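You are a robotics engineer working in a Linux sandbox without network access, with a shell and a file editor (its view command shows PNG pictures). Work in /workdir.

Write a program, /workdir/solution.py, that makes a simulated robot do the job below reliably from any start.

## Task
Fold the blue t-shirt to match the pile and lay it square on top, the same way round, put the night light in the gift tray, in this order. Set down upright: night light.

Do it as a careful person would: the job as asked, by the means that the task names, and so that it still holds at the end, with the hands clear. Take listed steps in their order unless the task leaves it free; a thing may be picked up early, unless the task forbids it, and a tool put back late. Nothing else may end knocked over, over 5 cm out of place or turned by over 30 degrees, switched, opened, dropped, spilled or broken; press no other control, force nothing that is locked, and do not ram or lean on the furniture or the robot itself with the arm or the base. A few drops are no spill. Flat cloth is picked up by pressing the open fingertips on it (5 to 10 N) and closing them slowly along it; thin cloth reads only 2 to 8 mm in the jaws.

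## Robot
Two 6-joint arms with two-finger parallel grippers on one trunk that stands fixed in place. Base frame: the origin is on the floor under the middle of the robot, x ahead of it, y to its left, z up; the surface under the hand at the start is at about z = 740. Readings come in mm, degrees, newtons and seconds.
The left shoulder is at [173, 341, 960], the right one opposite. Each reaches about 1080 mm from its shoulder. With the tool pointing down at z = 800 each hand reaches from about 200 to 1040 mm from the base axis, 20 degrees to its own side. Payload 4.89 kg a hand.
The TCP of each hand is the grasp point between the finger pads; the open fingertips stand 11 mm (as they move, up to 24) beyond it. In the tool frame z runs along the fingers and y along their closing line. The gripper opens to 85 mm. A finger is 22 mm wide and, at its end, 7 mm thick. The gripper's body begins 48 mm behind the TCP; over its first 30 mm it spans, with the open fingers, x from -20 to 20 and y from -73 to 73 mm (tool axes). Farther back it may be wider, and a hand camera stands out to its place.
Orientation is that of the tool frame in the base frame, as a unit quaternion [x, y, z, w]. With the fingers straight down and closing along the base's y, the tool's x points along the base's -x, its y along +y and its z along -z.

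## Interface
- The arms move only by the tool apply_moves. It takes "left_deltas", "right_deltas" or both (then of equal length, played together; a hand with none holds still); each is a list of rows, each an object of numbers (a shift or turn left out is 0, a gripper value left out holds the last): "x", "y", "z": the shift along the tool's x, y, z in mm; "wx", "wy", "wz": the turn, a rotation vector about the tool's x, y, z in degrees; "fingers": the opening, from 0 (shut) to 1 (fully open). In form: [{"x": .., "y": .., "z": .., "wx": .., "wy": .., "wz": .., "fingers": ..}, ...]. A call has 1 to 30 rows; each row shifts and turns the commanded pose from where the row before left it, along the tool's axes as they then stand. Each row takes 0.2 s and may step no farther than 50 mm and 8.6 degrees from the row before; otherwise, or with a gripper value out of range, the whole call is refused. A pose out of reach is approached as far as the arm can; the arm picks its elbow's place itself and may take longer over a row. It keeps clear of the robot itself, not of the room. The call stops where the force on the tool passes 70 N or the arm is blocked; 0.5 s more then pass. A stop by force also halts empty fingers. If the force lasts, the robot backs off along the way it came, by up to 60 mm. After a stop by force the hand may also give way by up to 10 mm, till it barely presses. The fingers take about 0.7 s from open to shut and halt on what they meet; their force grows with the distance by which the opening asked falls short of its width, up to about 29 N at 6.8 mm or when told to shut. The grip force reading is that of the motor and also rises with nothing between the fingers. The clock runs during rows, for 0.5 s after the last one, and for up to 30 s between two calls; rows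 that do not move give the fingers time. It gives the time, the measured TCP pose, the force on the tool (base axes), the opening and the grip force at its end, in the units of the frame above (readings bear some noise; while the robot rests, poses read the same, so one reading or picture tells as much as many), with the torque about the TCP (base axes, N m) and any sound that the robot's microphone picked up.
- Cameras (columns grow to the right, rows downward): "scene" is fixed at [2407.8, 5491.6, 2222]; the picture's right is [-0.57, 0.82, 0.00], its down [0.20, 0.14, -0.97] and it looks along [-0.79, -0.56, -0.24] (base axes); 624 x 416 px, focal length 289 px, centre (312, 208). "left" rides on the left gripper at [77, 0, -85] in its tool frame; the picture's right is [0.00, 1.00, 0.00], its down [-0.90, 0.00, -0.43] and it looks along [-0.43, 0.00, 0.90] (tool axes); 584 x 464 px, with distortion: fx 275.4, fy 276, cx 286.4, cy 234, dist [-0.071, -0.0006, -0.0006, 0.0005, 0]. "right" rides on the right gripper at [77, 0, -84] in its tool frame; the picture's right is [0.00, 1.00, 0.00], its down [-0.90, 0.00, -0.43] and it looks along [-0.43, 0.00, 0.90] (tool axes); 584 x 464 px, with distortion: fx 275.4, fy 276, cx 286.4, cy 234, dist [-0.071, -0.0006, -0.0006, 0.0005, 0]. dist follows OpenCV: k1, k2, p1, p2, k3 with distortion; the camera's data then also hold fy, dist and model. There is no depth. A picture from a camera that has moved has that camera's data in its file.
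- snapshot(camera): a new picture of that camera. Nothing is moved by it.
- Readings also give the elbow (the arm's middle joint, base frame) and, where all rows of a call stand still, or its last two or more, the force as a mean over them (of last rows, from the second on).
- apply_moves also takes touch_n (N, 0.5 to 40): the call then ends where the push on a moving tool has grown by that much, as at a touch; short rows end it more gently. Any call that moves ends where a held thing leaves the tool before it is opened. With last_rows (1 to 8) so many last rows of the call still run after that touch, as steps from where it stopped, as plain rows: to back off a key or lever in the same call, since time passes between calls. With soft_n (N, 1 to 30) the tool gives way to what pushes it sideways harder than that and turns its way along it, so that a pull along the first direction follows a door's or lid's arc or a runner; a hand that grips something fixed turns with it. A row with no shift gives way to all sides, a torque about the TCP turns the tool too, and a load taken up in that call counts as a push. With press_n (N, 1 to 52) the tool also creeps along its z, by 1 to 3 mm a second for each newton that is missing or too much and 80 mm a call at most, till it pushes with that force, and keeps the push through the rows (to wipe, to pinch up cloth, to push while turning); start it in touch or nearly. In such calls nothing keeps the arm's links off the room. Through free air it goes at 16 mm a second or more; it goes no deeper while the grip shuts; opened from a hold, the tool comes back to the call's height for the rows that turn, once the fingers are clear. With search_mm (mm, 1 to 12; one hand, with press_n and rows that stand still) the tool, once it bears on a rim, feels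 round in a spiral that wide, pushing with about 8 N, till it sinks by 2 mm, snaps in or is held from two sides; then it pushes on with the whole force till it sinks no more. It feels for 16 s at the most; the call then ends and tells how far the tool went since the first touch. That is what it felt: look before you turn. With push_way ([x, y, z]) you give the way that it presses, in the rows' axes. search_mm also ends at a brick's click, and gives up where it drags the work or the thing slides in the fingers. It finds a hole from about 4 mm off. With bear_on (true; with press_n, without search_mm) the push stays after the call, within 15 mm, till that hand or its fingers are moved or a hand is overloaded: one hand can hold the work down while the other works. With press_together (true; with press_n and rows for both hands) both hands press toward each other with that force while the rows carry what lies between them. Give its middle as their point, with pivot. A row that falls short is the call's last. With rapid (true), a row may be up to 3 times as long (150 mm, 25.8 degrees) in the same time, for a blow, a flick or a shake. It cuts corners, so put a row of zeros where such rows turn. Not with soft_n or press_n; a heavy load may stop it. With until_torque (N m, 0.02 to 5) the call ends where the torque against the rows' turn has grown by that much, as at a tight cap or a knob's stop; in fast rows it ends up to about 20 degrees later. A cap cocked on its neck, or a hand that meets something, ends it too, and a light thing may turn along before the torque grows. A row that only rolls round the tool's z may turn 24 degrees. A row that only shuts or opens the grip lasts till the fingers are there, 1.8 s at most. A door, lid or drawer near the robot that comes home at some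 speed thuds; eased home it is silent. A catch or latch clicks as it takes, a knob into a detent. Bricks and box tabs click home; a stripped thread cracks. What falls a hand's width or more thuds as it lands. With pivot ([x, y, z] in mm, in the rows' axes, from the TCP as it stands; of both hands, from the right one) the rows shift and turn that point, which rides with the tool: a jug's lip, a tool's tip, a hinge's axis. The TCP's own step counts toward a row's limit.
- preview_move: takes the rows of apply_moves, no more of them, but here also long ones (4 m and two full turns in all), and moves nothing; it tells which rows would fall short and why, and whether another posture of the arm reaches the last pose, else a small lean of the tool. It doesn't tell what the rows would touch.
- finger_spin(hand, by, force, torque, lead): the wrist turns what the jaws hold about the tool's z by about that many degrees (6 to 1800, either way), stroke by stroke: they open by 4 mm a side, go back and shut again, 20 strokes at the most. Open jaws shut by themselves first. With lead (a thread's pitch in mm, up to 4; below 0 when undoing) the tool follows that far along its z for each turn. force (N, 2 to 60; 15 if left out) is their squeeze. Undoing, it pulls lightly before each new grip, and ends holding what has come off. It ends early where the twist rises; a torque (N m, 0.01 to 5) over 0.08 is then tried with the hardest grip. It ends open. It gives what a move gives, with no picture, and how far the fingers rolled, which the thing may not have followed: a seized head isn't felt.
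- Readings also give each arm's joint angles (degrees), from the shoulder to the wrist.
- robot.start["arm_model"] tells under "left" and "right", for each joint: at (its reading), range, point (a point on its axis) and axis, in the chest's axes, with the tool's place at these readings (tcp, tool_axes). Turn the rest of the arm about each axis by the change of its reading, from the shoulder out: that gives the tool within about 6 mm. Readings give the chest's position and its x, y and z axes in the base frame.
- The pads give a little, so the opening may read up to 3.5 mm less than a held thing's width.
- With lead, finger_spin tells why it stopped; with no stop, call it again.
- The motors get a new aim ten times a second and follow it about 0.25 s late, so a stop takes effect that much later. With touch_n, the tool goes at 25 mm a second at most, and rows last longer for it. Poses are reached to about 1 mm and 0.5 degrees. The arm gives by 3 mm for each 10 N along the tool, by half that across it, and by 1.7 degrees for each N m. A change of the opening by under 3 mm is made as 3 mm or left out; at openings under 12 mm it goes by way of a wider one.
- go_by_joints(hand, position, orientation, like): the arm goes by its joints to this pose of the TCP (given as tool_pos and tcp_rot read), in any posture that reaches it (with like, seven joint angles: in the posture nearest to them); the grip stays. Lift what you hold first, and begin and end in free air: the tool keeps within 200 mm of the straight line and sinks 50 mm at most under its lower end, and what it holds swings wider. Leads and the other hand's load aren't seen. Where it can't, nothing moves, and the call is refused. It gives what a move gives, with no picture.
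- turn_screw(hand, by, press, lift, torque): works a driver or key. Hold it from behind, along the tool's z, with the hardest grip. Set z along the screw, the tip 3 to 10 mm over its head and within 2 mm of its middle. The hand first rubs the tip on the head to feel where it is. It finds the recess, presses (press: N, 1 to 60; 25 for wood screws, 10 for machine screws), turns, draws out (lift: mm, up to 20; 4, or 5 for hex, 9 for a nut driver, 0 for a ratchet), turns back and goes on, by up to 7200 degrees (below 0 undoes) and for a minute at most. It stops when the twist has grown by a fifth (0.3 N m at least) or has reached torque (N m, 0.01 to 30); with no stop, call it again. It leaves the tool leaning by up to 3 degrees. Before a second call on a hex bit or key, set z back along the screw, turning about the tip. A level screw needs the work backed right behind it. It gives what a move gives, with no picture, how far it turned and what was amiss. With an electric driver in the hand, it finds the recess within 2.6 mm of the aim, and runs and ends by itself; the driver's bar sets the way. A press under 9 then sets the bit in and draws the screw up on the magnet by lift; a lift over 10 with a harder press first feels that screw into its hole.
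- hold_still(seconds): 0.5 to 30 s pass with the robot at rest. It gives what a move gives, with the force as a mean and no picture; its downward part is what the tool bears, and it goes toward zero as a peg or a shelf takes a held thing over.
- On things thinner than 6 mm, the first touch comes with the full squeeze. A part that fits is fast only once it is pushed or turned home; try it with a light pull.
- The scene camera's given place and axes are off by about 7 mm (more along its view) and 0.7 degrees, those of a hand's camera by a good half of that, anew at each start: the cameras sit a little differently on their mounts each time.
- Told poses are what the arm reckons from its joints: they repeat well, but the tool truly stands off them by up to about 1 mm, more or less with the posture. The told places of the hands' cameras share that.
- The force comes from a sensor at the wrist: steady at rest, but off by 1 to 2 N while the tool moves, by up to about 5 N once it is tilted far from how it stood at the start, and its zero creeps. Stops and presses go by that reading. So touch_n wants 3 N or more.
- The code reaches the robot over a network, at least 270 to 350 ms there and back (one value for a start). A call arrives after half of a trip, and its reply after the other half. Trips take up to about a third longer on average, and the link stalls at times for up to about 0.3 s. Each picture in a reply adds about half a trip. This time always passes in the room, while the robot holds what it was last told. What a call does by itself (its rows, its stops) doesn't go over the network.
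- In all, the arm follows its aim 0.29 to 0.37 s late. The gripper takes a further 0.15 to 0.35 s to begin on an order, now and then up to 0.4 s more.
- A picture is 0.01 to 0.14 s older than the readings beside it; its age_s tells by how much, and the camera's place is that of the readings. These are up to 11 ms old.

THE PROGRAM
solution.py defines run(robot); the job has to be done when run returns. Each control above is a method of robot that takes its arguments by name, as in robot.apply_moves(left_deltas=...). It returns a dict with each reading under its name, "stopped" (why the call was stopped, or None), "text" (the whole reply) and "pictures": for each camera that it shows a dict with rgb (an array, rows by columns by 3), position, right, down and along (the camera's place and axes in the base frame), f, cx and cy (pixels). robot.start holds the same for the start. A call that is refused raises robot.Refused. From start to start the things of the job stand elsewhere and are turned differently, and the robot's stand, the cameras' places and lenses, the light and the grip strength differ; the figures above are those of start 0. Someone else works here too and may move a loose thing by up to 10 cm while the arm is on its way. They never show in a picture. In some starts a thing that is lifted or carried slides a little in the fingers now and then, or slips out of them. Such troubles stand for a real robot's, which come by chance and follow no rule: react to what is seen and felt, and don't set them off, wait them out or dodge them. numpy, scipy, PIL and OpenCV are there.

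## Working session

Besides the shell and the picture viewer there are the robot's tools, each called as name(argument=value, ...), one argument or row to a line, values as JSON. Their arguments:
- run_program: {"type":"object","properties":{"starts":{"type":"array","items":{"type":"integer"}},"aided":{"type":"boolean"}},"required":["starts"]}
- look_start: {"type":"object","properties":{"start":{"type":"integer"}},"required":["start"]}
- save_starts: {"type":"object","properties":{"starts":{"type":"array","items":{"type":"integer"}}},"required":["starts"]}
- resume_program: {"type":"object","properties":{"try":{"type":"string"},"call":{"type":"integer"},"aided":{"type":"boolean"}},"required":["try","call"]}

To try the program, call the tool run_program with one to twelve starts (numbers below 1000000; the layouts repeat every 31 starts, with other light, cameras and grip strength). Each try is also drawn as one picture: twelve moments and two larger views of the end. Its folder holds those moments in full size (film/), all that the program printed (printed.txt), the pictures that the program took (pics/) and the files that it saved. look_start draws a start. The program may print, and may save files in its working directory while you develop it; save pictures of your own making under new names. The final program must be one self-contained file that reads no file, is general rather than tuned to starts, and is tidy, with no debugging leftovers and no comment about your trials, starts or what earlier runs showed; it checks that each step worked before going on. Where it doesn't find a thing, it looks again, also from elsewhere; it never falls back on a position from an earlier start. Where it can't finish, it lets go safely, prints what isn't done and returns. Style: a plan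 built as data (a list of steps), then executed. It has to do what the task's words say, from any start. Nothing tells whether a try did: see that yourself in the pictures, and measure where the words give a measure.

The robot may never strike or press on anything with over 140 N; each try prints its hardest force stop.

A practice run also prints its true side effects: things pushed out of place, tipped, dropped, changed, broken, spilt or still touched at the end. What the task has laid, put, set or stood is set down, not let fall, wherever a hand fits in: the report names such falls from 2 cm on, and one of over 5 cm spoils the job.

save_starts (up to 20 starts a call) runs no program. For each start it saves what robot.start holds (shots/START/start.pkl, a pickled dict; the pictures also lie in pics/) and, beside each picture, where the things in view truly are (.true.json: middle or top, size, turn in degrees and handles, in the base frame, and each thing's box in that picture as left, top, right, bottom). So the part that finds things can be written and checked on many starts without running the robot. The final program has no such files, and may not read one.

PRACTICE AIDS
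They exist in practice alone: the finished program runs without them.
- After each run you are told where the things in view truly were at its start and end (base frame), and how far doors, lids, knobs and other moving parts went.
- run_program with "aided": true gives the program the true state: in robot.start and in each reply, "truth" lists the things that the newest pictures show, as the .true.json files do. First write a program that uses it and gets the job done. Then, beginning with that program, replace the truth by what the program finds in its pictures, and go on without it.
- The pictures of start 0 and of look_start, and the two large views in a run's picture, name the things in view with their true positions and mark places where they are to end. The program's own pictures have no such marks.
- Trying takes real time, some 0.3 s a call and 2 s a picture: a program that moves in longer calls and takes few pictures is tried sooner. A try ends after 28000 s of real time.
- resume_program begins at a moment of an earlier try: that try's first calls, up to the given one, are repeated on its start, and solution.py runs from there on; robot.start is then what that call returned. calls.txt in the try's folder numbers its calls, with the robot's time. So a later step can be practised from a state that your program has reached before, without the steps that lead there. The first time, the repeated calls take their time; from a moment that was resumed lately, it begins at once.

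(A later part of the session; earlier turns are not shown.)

```bash
cd /workdir; ls; ls src runs; cat src/a_base.py
```

```text
dry.py
e1.py
e2.py
e3.py
e4.py
e5.py
e6.py
last.sh
lib.py
mont.py
pics
runs
shots
show.py
solution.py
src
start0
tab.py
tmp
viz.py
runs:
002_start2
003_start3
004_start3
005_start3
006_start3
007_start3
008_start3
009_start3
010_start3
011_start11
011_start12
011_start3
011_start5

src:
a_base.py
b_vision.py
c_job.py
dev.py
t_survey.py
"""Fold the t-shirt onto its pile, then stand the night light in the gift tray.

Lengths are in mm, angles in degrees, places in the base frame. A hand's place is that of its shut
fingertips. Everything is measured with the two hand cameras.
"""
from dataclasses import dataclass

import cv2
import numpy as np
from scipy.optimize import least_squares
from scipy.spatial import cKDTree
from scipy.spatial.transform import Rotation

HANDS = ("left", "right")
SIDE = {"left": 1, "right": -1}
OTHER = {"left": "right", "right": "left"}
UP = np.array([0.0, 0.0, 1.0])


class Trouble(Exception):
    """A step did not go as it should."""


class Slip(Trouble):
    """A hand lost what it held."""


# ---------------------------------------------------------------- geometry

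def unit(vector):
    return vector / np.linalg.norm(vector)


def heading(vector):
    return np.degrees(np.arctan2(vector[1], vector[0]))


def toward(angle):
    return np.array([np.cos(np.radians(angle)), np.sin(np.radians(angle)), 0.0])


def wrap(angle, period=360.0):
    return (angle + period / 2) % period - period / 2


def at_height(point, z):
    return np.array([point[0], point[1], z])


def apart(a, b):
    """Distance on the table."""
    return np.hypot(a[0] - b[0], a[1] - b[1])


def pointing_down(yaw):
    """Tool orientation with the fingers down, closing across the direction yaw."""
    return Rotation.from_euler("z", yaw, degrees=True) * Rotation.from_quat([0, 1, 0, 0])


def leaned(rotation, lean, direction):
    """The orientation with the fingertips swung toward a direction."""
    return Rotation.from_rotvec(toward(direction - 90) * lean, degrees=True) * rotation


@dataclass
class Frame:
    """Axes on the table: u along the heading, v to its left."""
    origin: np.ndarray
    heading: float

    @property
    def u(self):
        return toward(self.heading)

    @property
    def v(self):
        return toward(self.heading + 90)

    def point(self, u, v, up=0.0):
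        return self.origin + u * self.u + v * self.v + up * UP

    def local(self, points):
        offsets = np.asarray(points)[..., :2] - self.origin[:2]
        return np.stack([offsets @ self.u[:2], offsets @ self.v[:2]], axis=-1)


# ---------------------------------------------------------------- the arms

TIP = 23.0                      # TCP to shut fingertips
JAWS = 85.0
UPPER_ARM, FOREARM, WRIST_ASIDE, WRIST_LINK, WRIST_TO_TIP = 425.0, 392.0, 134.0, 100.0, 242.0 + TIP
SHOULDER = {hand: np.array([60.0, 420.0 * SIDE[hand], 960.0]) for hand in HANDS}
EASY_STRETCH, FULL_STRETCH = 790.0, 810.0
LEANS = np.arange(0.0, 76.0)
PARKED = {hand: (np.array([480.0, 430.0 * SIDE[hand], 1020.0]), pointing_down(0)) for hand in HANDS}


def wrist(hand, tip, along):
    """The three wrist joints for a tool (or several) that points along the given way."""
    third = tip - along * WRIST_TO_TIP
    x, y = (third - SHOULDER[hand]).T[:2]
    bearing = np.arctan2(y, x) + SIDE[hand] * np.arcsin(WRIST_ASIDE / np.maximum(np.hypot(x, y), WRIST_ASIDE))
    ahead = np.stack([np.cos(bearing), np.sin(bearing), 0 * bearing], axis=-1)
    link = UP * np.sum(along * ahead, axis=-1, keepdims=True) - ahead * along[..., 2:]
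    second = third - WRIST_LINK * link / np.linalg.norm(link, axis=-1, keepdims=True)
    return second + WRIST_ASIDE * SIDE[hand] * np.cross(UP, ahead), second, third


def stretch(hand, tip, along):
    """How far the arm has to stretch from its shoulder to its wrist."""
    return np.linalg.norm(wrist(hand, tip, along)[0] - SHOULDER[hand], axis=-1)


def least_lean(hand, tip, rotation, direction):
    """The least lean toward a direction that brings a place within easy reach, and the stretch then."""
    swings = Rotation.from_rotvec(np.outer(LEANS, toward(direction - 90)), degrees=True)
    stretches = stretch(hand, tip, swings.apply(rotation.apply(UP)))
    best = np.argmin(np.maximum(stretches, EASY_STRETCH))
    return LEANS[best], stretches[best]


def within_reach(hand, tip, rotation, direction=None):
    direction = heading(tip - SHOULDER[hand]) if direction is None else direction
    return leaned(rotation, least_lean(hand, tip, rotation, direction)[0], direction)


def reachable(hand, tip, rotation, limit=FULL_STRETCH):
    return least_lean(hand, tip, rotation, heading(tip - SHOULDER[hand]))[1] <= limit


def arm_balls(hand, tip, rotation):
    """Centres and radii of balls that cover forearm, wrist, gripper and camera."""
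    x, y, z = rotation.as_matrix().T
    first, second, third = wrist(hand, tip, z)
    span = np.linalg.norm(first - SHOULDER[hand])
    line = (first - SHOULDER[hand]) / span
    foot = min((span ** 2 + UPPER_ARM ** 2 - FOREARM ** 2) / (2 * span), UPPER_ARM)
    elbow = SHOULDER[hand] + line * foot + unit(UP - line * line[2]) * np.sqrt(UPPER_ARM ** 2 - foot ** 2)
    parts = [(elbow, first, 48), (first, second, 46), (second, third, 46), (third - 20 * z, tip - 110 * z, 46),
             (tip - 80 * z - 50 * y, tip - 80 * z + 50 * y, 24), (tip - 10 * z, tip - 60 * z, 26),
             (tip - 115 * z, tip - 115 * z + 80 * x, 28)]
    return np.concatenate([np.linspace(a, b, 9) for a, b, _ in parts]), np.repeat([r for _, _, r in parts], 9)


def gap_between_arms(poses):
    (left, left_radii), (right, right_radii) = (arm_balls(hand, *poses[hand]) for hand in HANDS)
    return np.min(np.linalg.norm(left[:, None] - right, axis=2) - left_radii[:, None] - right_radii)


def blend(start, end, share):
    turn = (start[1].inv() * end[1]).as_rotvec()
    return start[0] + (end[0] - start[0]) * share, start[1] * Rotation.from_rotvec(turn * share)


def divide(start, end, step, turn):
    """Even steps that take the hands in end there together."""
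    count = max(max(np.linalg.norm(end[hand][0] - start[hand][0]) / step,
                    np.degrees((start[hand][1].inv() * end[hand][1]).magnitude()) / turn) for hand in end)
    count = max(int(np.ceil(count - 1e-6)), 1)
    return [{hand: blend(start[hand], end[hand], (k + 1) / count) for hand in end} for k in range(count)]


def row_between(start, end):
    shift = end[0] - end[1].apply(UP * TIP) - start[0] + start[1].apply(UP * TIP)
    values = [*start[1].inv().apply(shift), *(start[1].inv() * end[1]).as_rotvec(degrees=True)]
    return dict(zip(("x", "y", "z", "wx", "wy", "wz"), map(float, values)))


class Arms:
    """Moves the hands through fingertip poses, within reach and clear of each other."""

    def __init__(self, robot):
        self.robot = robot
        self.readings = dict(robot.start)
        self.pressed_in = dict.fromkeys(HANDS, 0.0)
        self.holding = set()

    def pose(self, hand):
        rotation = Rotation.from_quat(self.readings[hand + "_tcp_rot"])
        return np.array(self.readings[hand + "_tool_pos"]) + rotation.apply(UP * TIP), rotation

    def width(self, hand):
        return self.readings[hand + "_grip_width"]

    def play(self, rows, **options):
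        """Plays rows ({hand: rows}); tells why they were stopped, if they were."""
        for first in range(0, len(next(iter(rows.values()))), 30):
            part = {hand + "_deltas": own[first:first + 30] for hand, own in rows.items()}
            try:
                reply = self.robot.apply_moves(**part, **options)
            except self.robot.Refused as refusal:
                raise Trouble(f"a move was refused: {refusal}") from refusal
            self.readings.update(reply)
            trace(self, rows, options)  #DEV
            if reply["stopped"]:
                return reply["stopped"]
        return None

    def route(self, ways, step):
        """The rows for ways ({hand: poses}) and the poses in which they end."""
        poses = {hand: self.pose(hand) for hand in HANDS}
        poses = {hand: (tip - UP * self.pressed_in[hand], rotation) for hand, (tip, rotation) in poses.items()}
        aims, rows = dict(poses), {hand: [] for hand in ways}
        for goals in zip(*ways.values()):
            for aims in divide(aims, dict(zip(ways, goals)), step, 7.5):
                leaning = {hand: (tip, within_reach(hand, tip, rotation)) for hand, (tip, rotation) in aims.items()}
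                for following in divide(poses, leaning, step + 1, 8.4):
                    for hand, (tip, rotation) in following.items():
                        if stretch(hand, tip, rotation.apply(UP)) > FULL_STRETCH:
                            raise Trouble(f"the way is out of the {hand} hand's reach")
                        rows[hand].append(row_between(poses[hand], (tip, rotation)))
                    before = gap_between_arms(poses)
                    poses.update(following)
                    if gap_between_arms(poses) < min(15, before):
                        raise Trouble("the arms would meet")
        return rows, poses

    def move(self, ways, step=45.0, opening=None, **options):
        """Takes the hands along ways ({hand: poses}). With touch_n, tells whether a touch ended the move."""
        rows, ends = self.route(ways, step)
        for hand in ways:
            self.pressed_in[hand] = 0.0
            if opening is not None:
                rows[hand][0]["fingers"] = opening / JAWS
        stopped = self.play(rows, **options)
        lost = {hand for hand in self.holding if self.width(hand) < 0.7}
        if lost:
            self.holding -= lost
            raise Slip(f"the {' and '.join(sorted(lost))} hand lost its hold")
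        if stopped and "touch_n" in options:
            return True
        if stopped:
            raise Trouble(stopped)
        if any(np.linalg.norm(self.pose(hand)[0] - ends[hand][0]) > 12 for hand in ways):
            raise Trouble("a hand fell short of its aim")
        return False

    def set_jaws(self, hands, opening):
        if opening > 0:
            self.holding -= set(hands)
        self.play({hand: [{"fingers": opening / JAWS}] for hand in hands})

    def press(self, rows, force):
        """Plays rows while the fingertips press on what is under them."""
        stopped = self.play(rows, press_n=force)
        self.pressed_in.update(dict.fromkeys(rows, 0.3 * force))
        if stopped:
            raise Trouble(stopped)

    def rise(self, hands, z):
        """Lifts the hands straight up to a height, unless they are higher."""
        poses = {hand: self.pose(hand) for hand in hands}
        low = {hand: [(at_height(tip, z), rotation)] for hand, (tip, rotation) in poses.items() if tip[2] < z - 5}
        if low:
            self.move(low)

    def park(self, hands=HANDS):
        away = {hand: [PARKED[hand]] for hand in hands
                if np.linalg.norm(self.pose(hand)[0] - PARKED[hand][0]) > 10}
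        if away:
            self.move(away, opening=JAWS)
```

```bash
cd /workdir; cat src/b_vision.py src/c_job.py src/dev.py src/t_survey.py
```

```text
# ---------------------------------------------------------------- pictures

CAMERA_ON_TOOL = np.array([77.0, 0.0, -85.0 - TIP])
CLEAR_SIGHT = np.array([-0.18, 0.0, 0.984])     # middle of the view beside the fingers, in tool axes
CELL = 1.5
CHART_X, CHART_Y = np.arange(250.0, 1250.0, CELL), np.arange(-900.0, 900.0, CELL)


def blueness(rgb):
    red, _, blue = np.moveaxis(rgb, -1, 0)
    return (blue - red) / (rgb.sum(axis=-1) + 30) / 0.15


def redness(rgb):
    red, green, blue = np.moveaxis(rgb, -1, 0)
    return (red - green - np.abs(green - blue)) / (rgb.sum(axis=-1) + 30) / 0.16


def yellowness(rgb):
    red, green, blue = np.moveaxis(rgb, -1, 0)
    return (np.minimum(red, green) - blue) / (rgb.sum(axis=-1) + 30) / 0.19


class View:
    """A hand camera's picture. mount is the camera's turn and shift from its told place."""

    def __init__(self, hand, picture, mount):
        self.hand, self.mount = hand, mount
        self.rgb = cv2.GaussianBlur(np.asarray(picture["rgb"], np.float32), (0, 0), 0.7)
        self.told_place = np.array(picture["position"], float)
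        self.told_axes = np.array([picture[axis] for axis in ("right", "down", "along")], float).T
        self.lens = np.array([[picture["f"], 0, picture["cx"]],
                              [0, picture.get("fy", picture["f"]), picture["cy"]], [0, 0, 1]])
        self.distortion = np.array(picture.get("dist", np.zeros(5)), float)
        self.clear = self._not_behind_fingers()

    def _not_behind_fingers(self):
        brightness = self.rgb.max(axis=2)
        hidden = (brightness < 0.55 * np.percentile(brightness, 80)) & (blueness(self.rgb) < 1)
        hidden[:int(self.lens[1, 2]) + 15] = False
        hidden = cv2.morphologyEx(hidden.astype(np.uint8), cv2.MORPH_OPEN, np.ones((5, 5), np.uint8))
        return 1.0 - cv2.dilate(hidden, np.ones((9, 9), np.uint8)).astype(np.float32)

    def pose(self, mount=None):
        mount = self.mount if mount is None else mount
        return (self.told_place + self.told_axes @ mount[3:],
                self.told_axes @ Rotation.from_rotvec(mount[:3], degrees=True).as_matrix())

    def rays_to(self, points):
        """Rays to points, in the camera's axes."""
        place, axes = self.pose()
        return (points - place) @ axes

    def rays_at(self, pixels):
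        flat = cv2.undistortPoints(np.reshape(pixels, (-1, 1, 2)).astype(float), self.lens, self.distortion)
        return np.c_[flat.reshape(-1, 2), np.ones(len(flat))]

    def land(self, rays, z, mount=None):
        """Where rays meet the level z."""
        place, axes = self.pose(mount)
        ways = rays @ axes.T
        return place + ways * (z - place[2]) / ways[:, 2:]

    def sample(self, image, points):
        """An image's values at a grid of points; zero outside the picture."""
        x, y, depth = np.moveaxis(self.rays_to(points), -1, 0)
        x, y = x / np.maximum(depth, 1), y / np.maximum(depth, 1)
        k1, k2, p1, p2, k3 = self.distortion
        r2 = x * x + y * y
        gain = 1 + r2 * (k1 + r2 * (k2 + r2 * k3))
        columns = self.lens[0, 2] + self.lens[0, 0] * (x * gain + 2 * p1 * x * y + p2 * (r2 + 2 * x * x))
        rows = self.lens[1, 2] + self.lens[1, 1] * (y * gain + 2 * p2 * x * y + p1 * (r2 + 2 * y * y))
        columns = np.where((depth > 1) & (r2 < 3.5), columns, -9)
        return cv2.remap(image, columns.astype(np.float32), rows.astype(np.float32), cv2.INTER_LINEAR)


@dataclass
class Patch:
    """A patch of one colour, as seen from above."""
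    outline: np.ndarray
    visible: np.ndarray         # for each point of the outline: is it a true edge, not that of the view?
    middle: np.ndarray
    area: float

    @property
    def whole(self):
        return self.visible.mean() > 0.97

    def distance(self, point):
        """From the patch to a point; negative inside."""
        outline = self.outline[:, :2].astype(np.float32)
        return -cv2.pointPolygonTest(outline, (float(point[0]), float(point[1])), True)


def patches(views, colour, z, areas):
    """The patches of a colour that views show on the level z, of an area between two bounds."""
    grid = np.stack(np.broadcast_arrays(CHART_X[None], CHART_Y[:, None], z), axis=-1)
    votes, count = np.zeros(grid.shape[:2]), np.zeros(grid.shape[:2])
    for view in views:
        seen = view.sample(view.clear, grid) > 0.99
        votes += seen * np.clip(view.sample(colour(view.rgb), grid), 0, 2)
        count += seen
    unseen = cv2.dilate((count == 0).astype(np.uint8), np.ones((7, 7), np.uint8))
    mask = cv2.morphologyEx((votes > count).astype(np.uint8), cv2.MORPH_OPEN, np.ones((3, 3), np.uint8))
    found = []
    for contour in cv2.findContours(mask, cv2.RETR_EXTERNAL, cv2.CHAIN_APPROX_NONE)[0]:
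        moments = cv2.moments(contour)
        if areas[0] < moments["m00"] * CELL ** 2 < areas[1]:
            columns, rows = contour[:, 0].T
            middle = grid[0, 0] + np.array([moments["m10"], moments["m01"], 0]) / moments["m00"] * CELL
            found.append(Patch(grid[rows, columns], unseen[rows, columns] == 0, middle, moments["m00"] * CELL ** 2))
    return found


def nearest(found, point, within):
    return min((patch for patch in found if apart(patch.middle, point) < within),
               key=lambda patch: apart(patch.middle, point), default=None)


def fit_mounts(edges, z):
    """The cameras' mounts and the level on which all views of one flat outline agree.

    edges lists (view, rays to the outline, the outline's normals). Gives the mounts, the level and
    the share of the outline that agrees.
    """
    spread = np.array([0.5] * 3 + [4.0] * 3 + [0.5] * 3 + [4.0] * 3 + [4.0])

    def landed(guess):
        mounts = dict(zip(HANDS, (guess[:6], guess[6:12])))
        return [view.land(rays, z + guess[12], mounts[view.hand])[:, :2] for view, rays, _ in edges]

    def misfits(guess):
        points = landed(guess)
        across = [np.sum((points[a][own] - points[b][their]) * edges[b][2][their], axis=1)
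                  for a, b, own, their in pairs]
        return np.concatenate(across + [guess / spread])

    guess = np.zeros(13)
    for radius in (35, 20, 10, 5, 4):
        points, pairs, agreeing = landed(guess), [], [np.zeros(len(rays), bool) for _, rays, _ in edges]
        for b, tree in enumerate(map(cKDTree, points)):
            for a in set(range(len(edges))) - {b}:
                distance, their = tree.query(points[a])
                own = (distance < radius) & (np.sum(edges[a][2] * edges[b][2][their], axis=1) > 0.9)
                pairs.append((a, b, own, their[own]))
                agreeing[a] |= own
        guess = least_squares(misfits, guess, loss="soft_l1", f_scale=1.5, x_scale=spread, max_nfev=8).x
    return dict(zip(HANDS, (guess[:6], guess[6:12]))), z + guess[12], min(own.mean() for own in agreeing)


def edge_of(view, patch):
    """Rays to a patch's visible edge, and the edge's normals."""
    tangents = np.roll(patch.outline, 5, axis=0) - np.roll(patch.outline, -5, axis=0)
    normals = np.cross(tangents, UP)[:, :2] / (np.linalg.norm(tangents, axis=1, keepdims=True) + 1e-9)
    return view, view.rays_to(patch.outline[patch.visible][::3]), normals[patch.visible][::3]


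def level_of(views, middle, levels):
    """The level on which two views of the print on a folded shirt agree best."""
    def agreement(z):
        span = np.arange(-70.0, 70.0, CELL)
        grid = np.stack(np.broadcast_arrays(middle[0] + span[None], middle[1] + span[:, None], z), axis=-1)
        first, second = (view.sample(view.rgb[..., 0].copy(), grid).ravel() for view in views)
        return np.corrcoef(first, second)[0, 1]
    return max(levels, key=agreement)


def border(points, axis, sign, start, end):
    """The outermost line of an outline (local points) on one side of an axis, between start and end across it."""
    across = points[:, 1 - axis]
    bands = np.linspace(start, end, max(int((end - start) / 10), 1) + 1)
    extremes = [np.max(sign * points[(across >= low) & (across <= high), axis], initial=-np.inf)
                for low, high in zip(bands, bands[1:])]
    if not np.isfinite(np.median(extremes)):
        raise Trouble("the cloth has not the shape it should have")
    return sign * np.median(extremes)


@dataclass
class Box:
    """A rectangle round a patch."""
    frame: Frame
    length: float
    width: float


def box_round(patch, rough_heading):
    """The tightest rectangle round a patch, its u axis the one nearest to rough_heading."""
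    angle = cv2.minAreaRect(patch.outline[:, :2].astype(np.float32))[2]
    frame = Frame(patch.middle, rough_heading + wrap(angle - rough_heading, 90))
    points = frame.local(patch.outline)
    low, high = points.min(axis=0), points.max(axis=0)
    return Box(Frame(frame.point(*(low + high) / 2), frame.heading), *(high - low))


def mirror_line(patch):
    """The heading of the line through a patch's middle about which it is most nearly symmetric."""
    tree = cKDTree(patch.outline[:, :2])

    def misfit(angle):
        frame = Frame(patch.middle, angle)
        points = patch.outline[::6]
        mirrored = points - 2 * frame.local(points)[:, 1:] * frame.v
        return np.minimum(tree.query(mirrored[:, :2])[0], 20).mean()

    rough = min(np.arange(-90.0, 90.0, 2.0), key=misfit)
    return min(rough + np.arange(-2.0, 2.0, 0.1), key=misfit)


def collar_end(view, box):
    """+1 or -1: the end of a folded shirt's u axis at which the collar's ribs show."""
    def ribs(sign):
        u, v = np.meshgrid(sign * (box.length / 2 - np.arange(28.0, 80.0, CELL)), np.arange(-65.0, 65.0, CELL))
        shade = np.log(view.sample(view.rgb[..., 2].copy(), box.frame.point(u[..., None], v[..., None])) + 1)
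        return np.std(cv2.GaussianBlur(shade, (0, 0), 2) - cv2.GaussianBlur(shade, (0, 0), 6))
    trace_text(f"ribs {ribs(1):.4f} {ribs(-1):.4f}")  #DEV
    return max((1, -1), key=ribs)


# ---------------------------------------------------------------- the job

FLAT_AREAS, FOLDED_AREAS = (80e3, 300e3), (25e3, 80e3)
SURVEYS = [(560.0, 240.0, 1180.0), (640.0, 380.0, 1150.0), (480.0, 160.0, 1220.0)]


@dataclass
class Shirt:
    """The open shirt. Its frame has the origin in the middle of the hem and heads for the collar."""
    frame: Frame
    length: float
    half_width: float


class Job:
    """What is known of the table, and the means to look at it."""

    def __init__(self, robot):
        self.robot = robot
        self.arms = Arms(robot)
        self.mounts = {hand: np.zeros(6) for hand in HANDS}
        self.table = 740.0
        self.shirt = self.pile = self.pack = self.light = self.tray = None

    def photo(self, hand):
        return View(hand, self.robot.snapshot(camera=hand)["pictures"][hand], self.mounts[hand])

    def overviews(self):
        """Pairs of pictures of the whole table, from one place after another."""
        for x, y, z in SURVEYS:
            self.arms.rise(HANDS, self.table + 150)
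            self.arms.move({hand: [(np.array([x, y * SIDE[hand], z]), pointing_down(0))] for hand in HANDS},
                           opening=JAWS)
            yield [self.photo(hand) for hand in HANDS]

    def look(self, hand, target, distance, yaw=0.0, slant=0.0):
        """A picture of a place, from as nearly above it as the hand can get (at least slant from that)."""
        for slant in np.arange(slant, 55.0, 2.0):
            sight = Rotation.from_rotvec(toward(heading(target - SHOULDER[hand]) - 90) * slant, degrees=True).apply(-UP)
            rotation = Rotation.align_vectors(sight, pointing_down(yaw).apply(CLEAR_SIGHT))[0] * pointing_down(yaw)
            tip = target - sight * distance - rotation.apply(CAMERA_ON_TOOL)
            if stretch(hand, tip, rotation.apply(UP)) < EASY_STRETCH - 10:
                break
        self.arms.rise(HANDS, self.table + 150)
        self.arms.park([OTHER[hand]])
        self.arms.move({hand: [(tip, rotation)]}, opening=JAWS)
        return self.photo(hand)

    def find(self, what, colour, place, areas, distance, yaw=0.0, hand=None):
        """The whole patch of a thing near a place (whose z is its level), and the view that shows it."""
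        hand = hand or ("left" if place[1] > 0 else "right")
        for farther, turn in ((1.0, 0), (1.15, 0), (1.3, 30), (1.3, -30)):
            view = self.look(hand, place, distance * farther, -SIDE[hand] * (yaw + turn))
            patch = nearest(patches([view], colour, place[2], areas), place, 250)
            if patch and patch.whole:
                return patch, view
            if patch:
                place = patch.middle
        raise Trouble(f"the {what} is not to be seen")


def survey(job):
    """Finds shirt and pile, and learns from several views of the flat shirt how the cameras sit."""
    for views in job.overviews():
        shirts = patches(views, blueness, job.table + 3, FLAT_AREAS)
        piles = [patch for patch in patches(views, blueness, job.table + 30, FOLDED_AREAS) if patch.whole]
        if shirts and piles:
            break
    else:
        raise Trouble("the shirt or its pile is not to be seen")
    middle = max(shirts, key=lambda patch: patch.area).middle
    pile = min(piles, key=lambda patch: apart(patch.middle, middle)).middle
    for hand in HANDS:
        views += [job.look(hand, middle, distance, -SIDE[hand] * yaw) for yaw, distance in ((70, 480), (150, 380))]
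    seen = [(view, nearest(patches([view], blueness, middle[2], (40e3, 300e3)), middle, 200)) for view in views]
    mounts, level, agreeing = fit_mounts([edge_of(view, patch) for view, patch in seen if patch], middle[2])
    trace_text(f"mounts {mounts} level {level:.1f} agreeing {agreeing:.2f}")  #DEV
    if agreeing < 0.6:
        raise Trouble("the views of the shirt do not agree")
    job.mounts, job.table = mounts, level - 3
    job.shirt = measure_open_shirt(job, at_height(middle, level))
    job.pile = measure_pile(job, pile)


def measure_open_shirt(job, place):
    patch, _ = job.find("shirt", blueness, place, FLAT_AREAS, 640)
    frame = Frame(at_height(patch.middle, job.table), mirror_line(patch))
    points = frame.local(patch.outline)
    if points[np.argmax(points[:, 1]), 0] < 0:
        frame, points = Frame(frame.origin, frame.heading + 180), -points
    hem = border(points, 0, -1, -100, 100)
    left, right = (border(points, 1, side, hem + 30, hem + 200) for side in (1, -1))
    return Shirt(Frame(frame.point(hem, (left + right) / 2), frame.heading), points[:, 0].max() - hem, (left - right) / 2)


def measure_pile(job, place):
    """The box round the pile's top, heading for the collar."""
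    hand = "left" if place[1] > 0 else "right"
    aside = job.look(hand, place, 380, slant=30)
    patch, above = job.find("pile", blueness, place, FOLDED_AREAS, 380, hand=hand)
    top = level_of([aside, above], patch.middle, job.table + np.arange(10.0, 130.0))
    box = box_round(nearest(patches([above], blueness, top - 8, FOLDED_AREAS), patch.middle, 100) or patch, 0)
    box = box if box.length > box.width else Box(Frame(box.frame.origin, box.frame.heading + 90), box.width, box.length)
    facing = box.frame.heading + (0 if collar_end(above, box) > 0 else 180)
    return Box(Frame(at_height(box.frame.origin, top), wrap(facing)), box.length, box.width)


import time as _time, inspect as _inspect
_T0=_time.time()
np.set_printoptions(precision=1,suppress=True,linewidth=200)
def trace_text(t): print('  ',t,flush=True)
def trace(arms,rows,options):
    r=arms.readings
    who=[f.function for f in _inspect.stack()[2:6] if f.function not in('move','press','run')][:2]
    print('%6.1f r%4.0f %-22s'%(r['time_s'],_time.time()-_T0,'<'.join(who)),*['| %s %s F%s w%.1f g%.0f'%(h[0].upper(),arms.pose(h)[0].round(),np.round(r[h+'_ft_force']),arms.width(h),r[h+'_grip_force']) for h in rows],options or '',r['stopped'] or '',flush=True)
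def run(robot):
    job=Job(robot); survey(job)
    print(job.shirt); print(job.pile)
```

```bash
cd /workdir; cat lib.py; echo ------; cat e3.py; echo -----; cat e5.py; echo -----; cat e6.py; echo ----; cat viz.py show.py mont.py last.sh tab.py; nproc
```

```text
import time
import numpy as np, cv2
from scipy.spatial.transform import Rotation as Rot

DOWN = Rot.from_quat([0, 1, 0, 0])
HANDS = ("left", "right")
def A(*a): return np.array(a, float)
def unit(v): v=np.asarray(v,float); return v/np.linalg.norm(v)
TIP=23.0
TABLE=740.0
Z=A(0,0,1)
BASE={'left':A(60,420,960),'right':A(60,-420,960)}
SIDE={'left':1,'right':-1}
def heading(v): return np.degrees(np.arctan2(v[1],v[0]))
def leaned(r,lean,toward):
    t=np.radians(toward)
    return Rot.from_rotvec(np.radians(lean)*A(np.sin(t),-np.cos(t),0))*r
def tool(yaw=0.0, lean=0.0, toward=0.0):
    return leaned(Rot.from_euler('z',yaw,degrees=True)*DOWN,lean,toward)
def links(h,tip,r):
    z=r.apply(Z); w3=np.asarray(tip,float)-z*(TIP+242); w=w3-BASE[h]
    rad=np.sqrt(max(w[0]**2+w[1]**2-134**2,1))
    b=np.arctan2(w[1],w[0])+np.arctan2(134,rad)*SIDE[h]
    e=A(np.cos(b),np.sin(b),0); n=np.cross(Z,e)*SIDE[h]
    a=unit(e*-z[2]+Z*(z@e))
    w2=w3-100*a; w1=w2+134*n
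    d=w1-BASE[h]; L=np.linalg.norm(d); d/=L
    al=np.clip((L*L+425**2-392**2)/(2*L),-425,425)
    el=BASE[h]+d*al+(Z*(d@e)-e*d[2])*np.sqrt(425**2-al**2)
    return L,el,w1,w2,w3,n,a
def stretch(h,tip,r): return links(h,tip,r)[0]
def balls(h,tip,r,op=0.4):
    L,el,w1,w2,w3,n,a=links(h,tip,r)
    x,y,z=r.as_matrix().T; tip=np.asarray(tip,float)
    segs=[(el,w1,48),(w1+n*20,w2,44),(w2-a*20,w3,44),(w3-z*20,tip-z*110,46),(tip-z*80-y*50,tip-z*80+y*50,24),(tip-z*8,tip-z*60,14+op*30),(tip-z*115,tip-z*115+x*80,28),(BASE[h]-n*138,el-n*138,60)]
    P=np.concatenate([np.linspace(p,q,9) for p,q,_ in segs]); R=np.repeat([s[2] for s in segs],9)
    return P,R
def gap(l,r):
    (P,a),(Q,b)=balls('left',*l),balls('right',*r)
    return (np.linalg.norm(P[:,None]-Q[None],axis=2)-a[:,None]-b[None]).min()
def reach(h,tip,base,toward=None,limit=790):
    if toward is None: toward=heading(np.asarray(tip)-BASE[h])
    for lean in np.arange(0,75,1.0):
        r=leaned(base,lean,toward)
        if stretch(h,tip,r)<=limit: break
    return r

class Bot:
    def __init__(s, robot):
        s.r=robot; s.last=robot.start; s.t0=time.time(); s.sunk={h:0*Z for h in HANDS}
    def take(s, rep):
        s.last={**s.last, **rep}
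        return rep
    def pos(s,h): return np.array(s.last[h+'_tool_pos'],float)
    def rot(s,h): return Rot.from_quat(s.last[h+'_tcp_rot'])
    def tip(s,h): return s.pos(h)+s.rot(h).apply(Z*TIP)
    def force(s,h): return np.array(s.last[h+'_ft_force'],float)
    def width(s,h): return s.last[h+'_grip_width']
    def log(s,tag):
        print('%-8s t=%.1f r=%.0f'%(tag,s.last['time_s'],time.time()-s.t0), s.last.get('stopped') or '', *['| %s %s F%s w%.1f g%.0f'%(h[0].upper(),s.tip(h).round(),s.force(h).round(),s.width(h),s.last[h+'_grip_force']) for h in HANDS],flush=True)
    def go(s, tag='go', step=45.0, turn=8.0, opts={}, **ways):
        n=len(next(iter(ways.values())))
        cur={h:(s.tip(h)+s.sunk[h],s.rot(h)) for h in HANDS}
        rows={h:[] for h in ways}; least=1e9; most=0
        for k in range(n):
            m=1; tgt={}
            for h,w in ways.items():
                p,r,f=(list(w[k])+[None,None])[:3]
                p=cur[h][0] if p is None else np.asarray(p,float); r=cur[h][1] if r is None else r
                tgt[h]=(p,r,f)
                ang=(cur[h][1].inv()*r).magnitude()
                m=max(m,int(np.ceil(np.linalg.norm(p-cur[h][0])/step)),int(np.ceil(np.degrees(ang)/turn)))
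            start=dict(cur)
            for i in range(1,m+1):
                for h in ways:
                    p0,r0=start[h]; p1,r1,f=tgt[h]
                    p=p0+(p1-p0)*i/m; r=r0*Rot.from_rotvec((r0.inv()*r1).as_rotvec()*i/m)
                    q,rq=cur[h]
                    d=rq.inv().apply(p-r.apply(Z*TIP)-q+rq.apply(Z*TIP))
                    row=dict(zip(('x','y','z','wx','wy','wz'),map(float,[*d,*(rq.inv()*r).as_rotvec(degrees=True)])))
                    if f is not None: row['fingers']=float(f)
                    rows[h].append(row); cur[h]=(p,r); most=max(most,stretch(h,p,r))
                least=min(least,gap(cur['left'],cur['right']))
        if least<5 or most>815: raise RuntimeError('%s gap %.0f stretch %.0f'%(tag,least,most))
        N=len(next(iter(rows.values())))
        for h in ways: s.sunk[h]=0*Z
        for i in range(0,N,30):
            rep=s.take(s.r.apply_moves(**{h+'_deltas':rows[h][i:i+30] for h in rows},**opts))
            if rep['stopped']: break
        s.log(tag+' gap%.0f st%.0f'%(least,most))
        if rep['stopped'] and not opts: raise RuntimeError(rep['stopped'])
        return rep
    def rows(s, tag='rows', **kw):
        rep=s.take(s.r.apply_moves(**kw)); s.log(tag); return rep
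    def snap(s,cam):
        rep=s.take(s.r.snapshot(camera=cam))
        for t in rep.get('truth') or []:
            if t['name']=='blue t-shirt': print('   truth',{k:v for k,v in t.items() if k not in('name','box')})
        return rep['pictures'][cam]

def truth(b,name):
    return [t for t in b.last['truth'] if t['name']==name][0]
def frame(b):
    sh=truth(b,'blue t-shirt'); c=np.array(sh['own_corners']); o=(c[0]+c[1])/2; o[2]=TABLE
    u=np.array(sh['neck'])-o; u[2]=0; u=unit(u); return o,u,np.cross(Z,u)
def look(b,x=700,y=50,z=1110,snap=True):
    b.go('look',left=[(A(x-60,y+170,z),tool(),1)],right=[(A(x-60,y-170,z),tool(),1)])
    if snap: b.snap('left'); b.snap('right')
def pinch(b,way,op=0.4,force=7,shift=1.0):
    b.rows('press',**{h+'_deltas':[{}]*5 for h in way},press_n=force)
    fs=[float(f) for f in np.linspace(op,0.16,5)[1:]]+[0]
    d=shift*(op*85-3)/2/len(fs)
    sg={h:float(np.sign(b.rot(h).apply(A(0,1,0))@w)) for h,w in way.items()}
    b.rows('pinch',**{h+'_deltas':[{'y':d*sg[h],'fingers':f} for f in fs]+[{}]*2 for h in way},press_n=force)
    for h in way: b.sunk[h]=-Z*0.3*force
------
def side(b,o,u,v,s,vf=106):
    yaw=heading(u)
    far,near=('left','right') if s>0 else ('right','left')
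    G={near:(20,182-24),far:(378,274-36)}
    P=lambda a,c,z: o+u*a+v*s*c+Z*z
    op=0.4
    R0={h:reach(h,P(g[0],g[1]+17,0),tool(yaw),yaw) for h,g in G.items()}
    b.go('over',**{h:[(P(g[0],0,200)+v*SIDE[h]*150,R0[h],op),(P(g[0],g[1]+17,100),R0[h],op),(P(g[0],g[1]+17,8),R0[h],op)] for h,g in G.items()})
    pinch(b,{h:-v*s for h in G})
    ways={h:[] for h in G}
    for a in np.linspace(0,180,11)[1:]:
        for h,g in G.items():
            r=g[1]-vf; t=np.radians(a)
            p=P(g[0],vf+r*np.cos(t),4+0.7*r*np.sin(t)+8*min(1,a/90))
            Rr=Rot.from_rotvec(u*np.radians(25*a/180)*s)*R0[h] if h==near else reach(h,p,R0[h])
            ways[h].append((p,Rr,0))
    b.go('arc',step=40,**ways)
    b.rows('open',**{h+'_deltas':[{'fingers':0.25}] for h in G})
    out={}
    for h,w in ways.items():
        p=w[-1][0]-v*s*25-Z*2
        r=reach(h,p,w[-1][1])
        out[h]=[(p,r),(p+Z*100,r),(P(G[h][0]-30*(h==far),0,200)+v*SIDE[h]*170,tool(yaw))]
    b.go('away',**out)
def half(b,o,u,v,end=470):
    yaw=heading(u)
    P=lambda a,c,z: o+u*a+v*c+Z*z
    G={'left':(82,-90),'right':(-82,90)}
    R0={h:tool(yaw+g[1]) for h,g in G.items()}
    b.go('over',**{h:[(P(24-17,g[0],120),R0[h],0.4),(P(24-17,g[0],14),R0[h],0.4)] for h,g in G.items()})
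    pinch(b,{h:u for h in G})
    b.snap('left'); b.snap('right')
    a0,a1=24,end-25
    ways={h:[] for h in G}
    for a in np.linspace(0,180,15)[1:]:
        for h,g in G.items():
            r=(a1-a0)/2; t=np.radians(a)
            p=P(a0+r-r*np.cos(t),g[0],4+0.65*r*np.sin(t)+16*min(1,a/90))
            ways[h].append((p,reach(h,p,R0[h]),0))
    b.go('arc',step=45,**ways)
    b.snap('left'); b.snap('right')
    b.rows('open',**{h+'_deltas':[{'fingers':0.25}] for h in G})
    out={}
    for h,w in ways.items():
        p=w[-1][0]+u*20
        r=reach(h,p,R0[h])
        out[h]=[(p,r),(p+Z*100,r)]
    b.go('away',**out)
def run(robot):
    b=Bot(robot)
    o,u,v=frame(b)
    side(b,o,u,v,-1)
    side(b,o-v*3,u,v,1)
    look(b)
    half(b,o,u,v)
    look(b,850)
-----
def run(robot):
    b=Bot(robot)
    c=A(852,38,740); R=tool(-90)
    b.go('over',left=[(c+Z*120,reach('left',c+Z*120,R),1),(c+Z*10,R,1)],right=[(A(620,-230,1000),tool(50),1)]*2)
    b.rows('press',left_deltas=[{}]*8,press_n=4)
    b.snap('right')
    d=R.inv().apply(A(-15,0,0))
    b.rows('slide',left_deltas=[dict(x=d[0],y=d[1])]*8,press_n=4)
    b.snap('right')
    b.rows('twist',left_deltas=[dict(wz=-10)]*9,press_n=4)
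    b.snap('right')
    b.rows('twist',left_deltas=[dict(wz=-10)]*9,press_n=4)
    b.snap('right')
    b.go('up',left=[(b.tip('left')+Z*100,None)])
    look(b,730)
-----
def dirv(a): return A(np.cos(np.radians(a)),np.sin(np.radians(a)),0)
def run(robot):
    b=Bot(robot)
    yaw=-4; u=dirv(yaw); v=np.cross(Z,u); e=A(843,27,740); W=76
    R={'left':tool(yaw-90),'right':tool(yaw+90)}
    op=0.5
    G={h:e+v*SIDE[h]*W for h in HANDS}
    RR={h:reach(h,G[h],R[h],yaw-90*SIDE[h]) for h in HANDS}
    b.go('over',**{h:[(G[h]-u*7+Z*100,RR[h],op),(G[h]-u*7+Z*12,RR[h],op)] for h in HANDS})
    pinch(b,{h:-u for h in HANDS},op=op,force=8)
    b.snap('right'); b.snap('left')
    b.go('lift',step=35,**{h:[(p,reach(h,p,R[h]),0) for p in (G[h]-u*35+Z*50,G[h]-u*90+Z*170,G[h]-u*160+Z*250,G[h]-u*170+Z*320)] for h in HANDS})
    b.snap('scene')
    c=A(637,-393,781); yaw=-11; u=dirv(yaw); v=np.cross(Z,u)
    R={'left':tool(yaw-90),'right':tool(yaw+90)}
    def way(pts): return {h:[(p,reach(h,p,R[h]),0) for p in [c+u*a+v*SIDE[h]*W+Z*z for a,z in pts]] for h in HANDS}
    b.go('carry',step=35,**way([(135,270)]))
    b.snap('scene')
    b.go('lay',step=25,**way([(135,225),(80,170),(-20,85),(-100,15)]))
    b.snap('left'); b.snap('right')
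    b.rows('open',right_deltas=[{'fingers':0.3}],left_deltas=[{'fingers':0.3}])
    w=way([(-120,15),(-125,100)])
    b.go('away',**{h:[x[:2] for x in w[h]] for h in HANDS})
    b.go('look',right=[(c-u*40+Z*300,tool(yaw),1)],left=[(A(560,-50,950),tool(-70,10,-70),1)])
    b.snap('right'); b.snap('left'); b.snap('scene')
----
import json,cv2,numpy as np,sys
from mont import mont
def load(f):
    d=json.load(open(f.replace('.png','.json')))
    for k in('position','right','down','along','dist'):
        if k in d: d[k]=np.array(d[k],float)
    d['rgb']=cv2.imread(f)[:,:,::-1].copy(); return d
def project(p,P):
    Q=np.asarray(P,float)-p['position']
    z=Q@p['along']; x=Q@p['right']/z; y=Q@p['down']/z
    r2=x*x+y*y
    k1,k2,p1,p2,k3=p.get('dist',np.zeros(5))
    g=1+r2*(k1+r2*(k2+r2*k3))
    u=p['cx']+p['f']*(x*g+2*p1*x*y+p2*(r2+2*x*x)); v=p['cy']+p.get('fy',p['f'])*(y*g+p1*(r2+2*y*y)+2*p2*x*y)
    bad=(z<1)|(r2>3)
    return np.where(bad,-1,u),np.where(bad,-1,v)
def ortho(p,x0,x1,y0,y1,z=742,s=1.0,grid=True):
    xs=np.arange(x1,x0,-1/s); ys=np.arange(y1,y0,-1/s)
    X,Y=np.meshgrid(xs,ys,indexing='ij')
    u,v=project(p,np.stack([X,Y,np.full_like(X,z)],-1))
    im=cv2.remap(p['rgb'],u.astype('f4'),v.astype('f4'),cv2.INTER_CUBIC)[:,:,::-1].copy()
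    if grid:
        for x in range(int(x0)//50*50,int(x1)+1,50):
            r=int((x1-x)*s); 
            for y in range(int(y0)//50*50,int(y1)+1,50):
                c=int((y1-y)*s); cv2.drawMarker(im,(c,r),(0,0,255) if x%100==0 and y%100==0 else (0,200,255),cv2.MARKER_CROSS,5,1)
            if x%100==0: cv2.putText(im,str(x),(0,r),0,0.4,(0,0,255),1)
        for y in range(int(y0)//100*100,int(y1)+1,100):
            cv2.putText(im,str(y),(int((y1-y)*s),im.shape[0]-4),0,0.4,(0,0,255),1)
    return im
import sys,glob
from viz import *
d=sorted(glob.glob('runs/*'))[-1] if len(sys.argv)<2 or sys.argv[1]=='-' else glob.glob('runs/%s*'%sys.argv[1])[0]
fs=[f for f in sorted(glob.glob(d+'/pics/*.png')) if '/000_' not in f]
if len(sys.argv)>2: fs=eval('fs[%s]'%sys.argv[2])
mont(fs,min(4,len(fs)),'tmp/m1.png',0.8 if len(fs)>3 else 1,labels=[f.split('/')[-1] for f in fs])
print(d,[f.split('/')[-1] for f in fs])
import sys, cv2, numpy as np
def mont(files, cols, out, scale=1.0, labels=None):
    ims=[cv2.imread(f) if isinstance(f,str) else f for f in files]
    h=max(i.shape[0] for i in ims); w=max(i.shape[1] for i in ims)
    rows=(len(ims)+cols-1)//cols
    M=np.zeros((rows*h,cols*w,3),np.uint8)
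    for k,i in enumerate(ims):
        i=i.copy()
        lab=labels[k] if labels else (files[k][-40:] if isinstance(files[k],str) else str(k))
        cv2.putText(i,lab,(5,18),0,0.55,(0,0,255),2)
        M[k//cols*h:k//cols*h+i.shape[0],k%cols*w:k%cols*w+i.shape[1]]=i
    if scale!=1: M=cv2.resize(M,None,fx=scale,fy=scale,interpolation=cv2.INTER_AREA)
    cv2.imwrite(out,M)
if __name__=='__main__':
    mont(sys.argv[4:],int(sys.argv[2]),sys.argv[1],float(sys.argv[3]))
d=$(ls -d runs/* | tail -1); date; echo $d
cat $d/printed.txt | uniq | sed 's/\.0\b//g' | sed "s/'corners.*'top_z/top/" | cut -c1-230
import json,pickle,numpy as np,sys,glob
for s in sorted(int(p.split('/')[1]) for p in glob.glob('shots/*')):
    T=json.load(open(f'shots/{s}/pics/000_right.true.json'))['things']
    d=pickle.load(open(f'shots/{s}/start.pkl','rb'))
    print('---',s,'L',d['left_tool_pos'],'R',d['right_tool_pos'],d['right_tcp_rot'],'f',d['pictures']['right']['f'],d['pictures']['right']['dist'][0], d['chest position'])
    for t in T:
        if t['name']=='blue t-shirt':
            c=np.array(t['own_corners']);n=np.array(t['neck']);h=(c[0]+c[1])/2
            print(' shirt hem',h,'w %.0f'%np.linalg.norm(c[0]-c[1]),'len %.0f'%np.linalg.norm(n-h),'span %.0f'%np.linalg.norm(c[2]-c[3]),'yaw %.1f'%np.degrees(np.arctan2(*(n-h)[1::-1])),'neck',n)
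        else: print(' ',t['name'],t.get('centre',t.get('top')),t['size'],t['yaw'],t.get('foot_top_z'))
2
```

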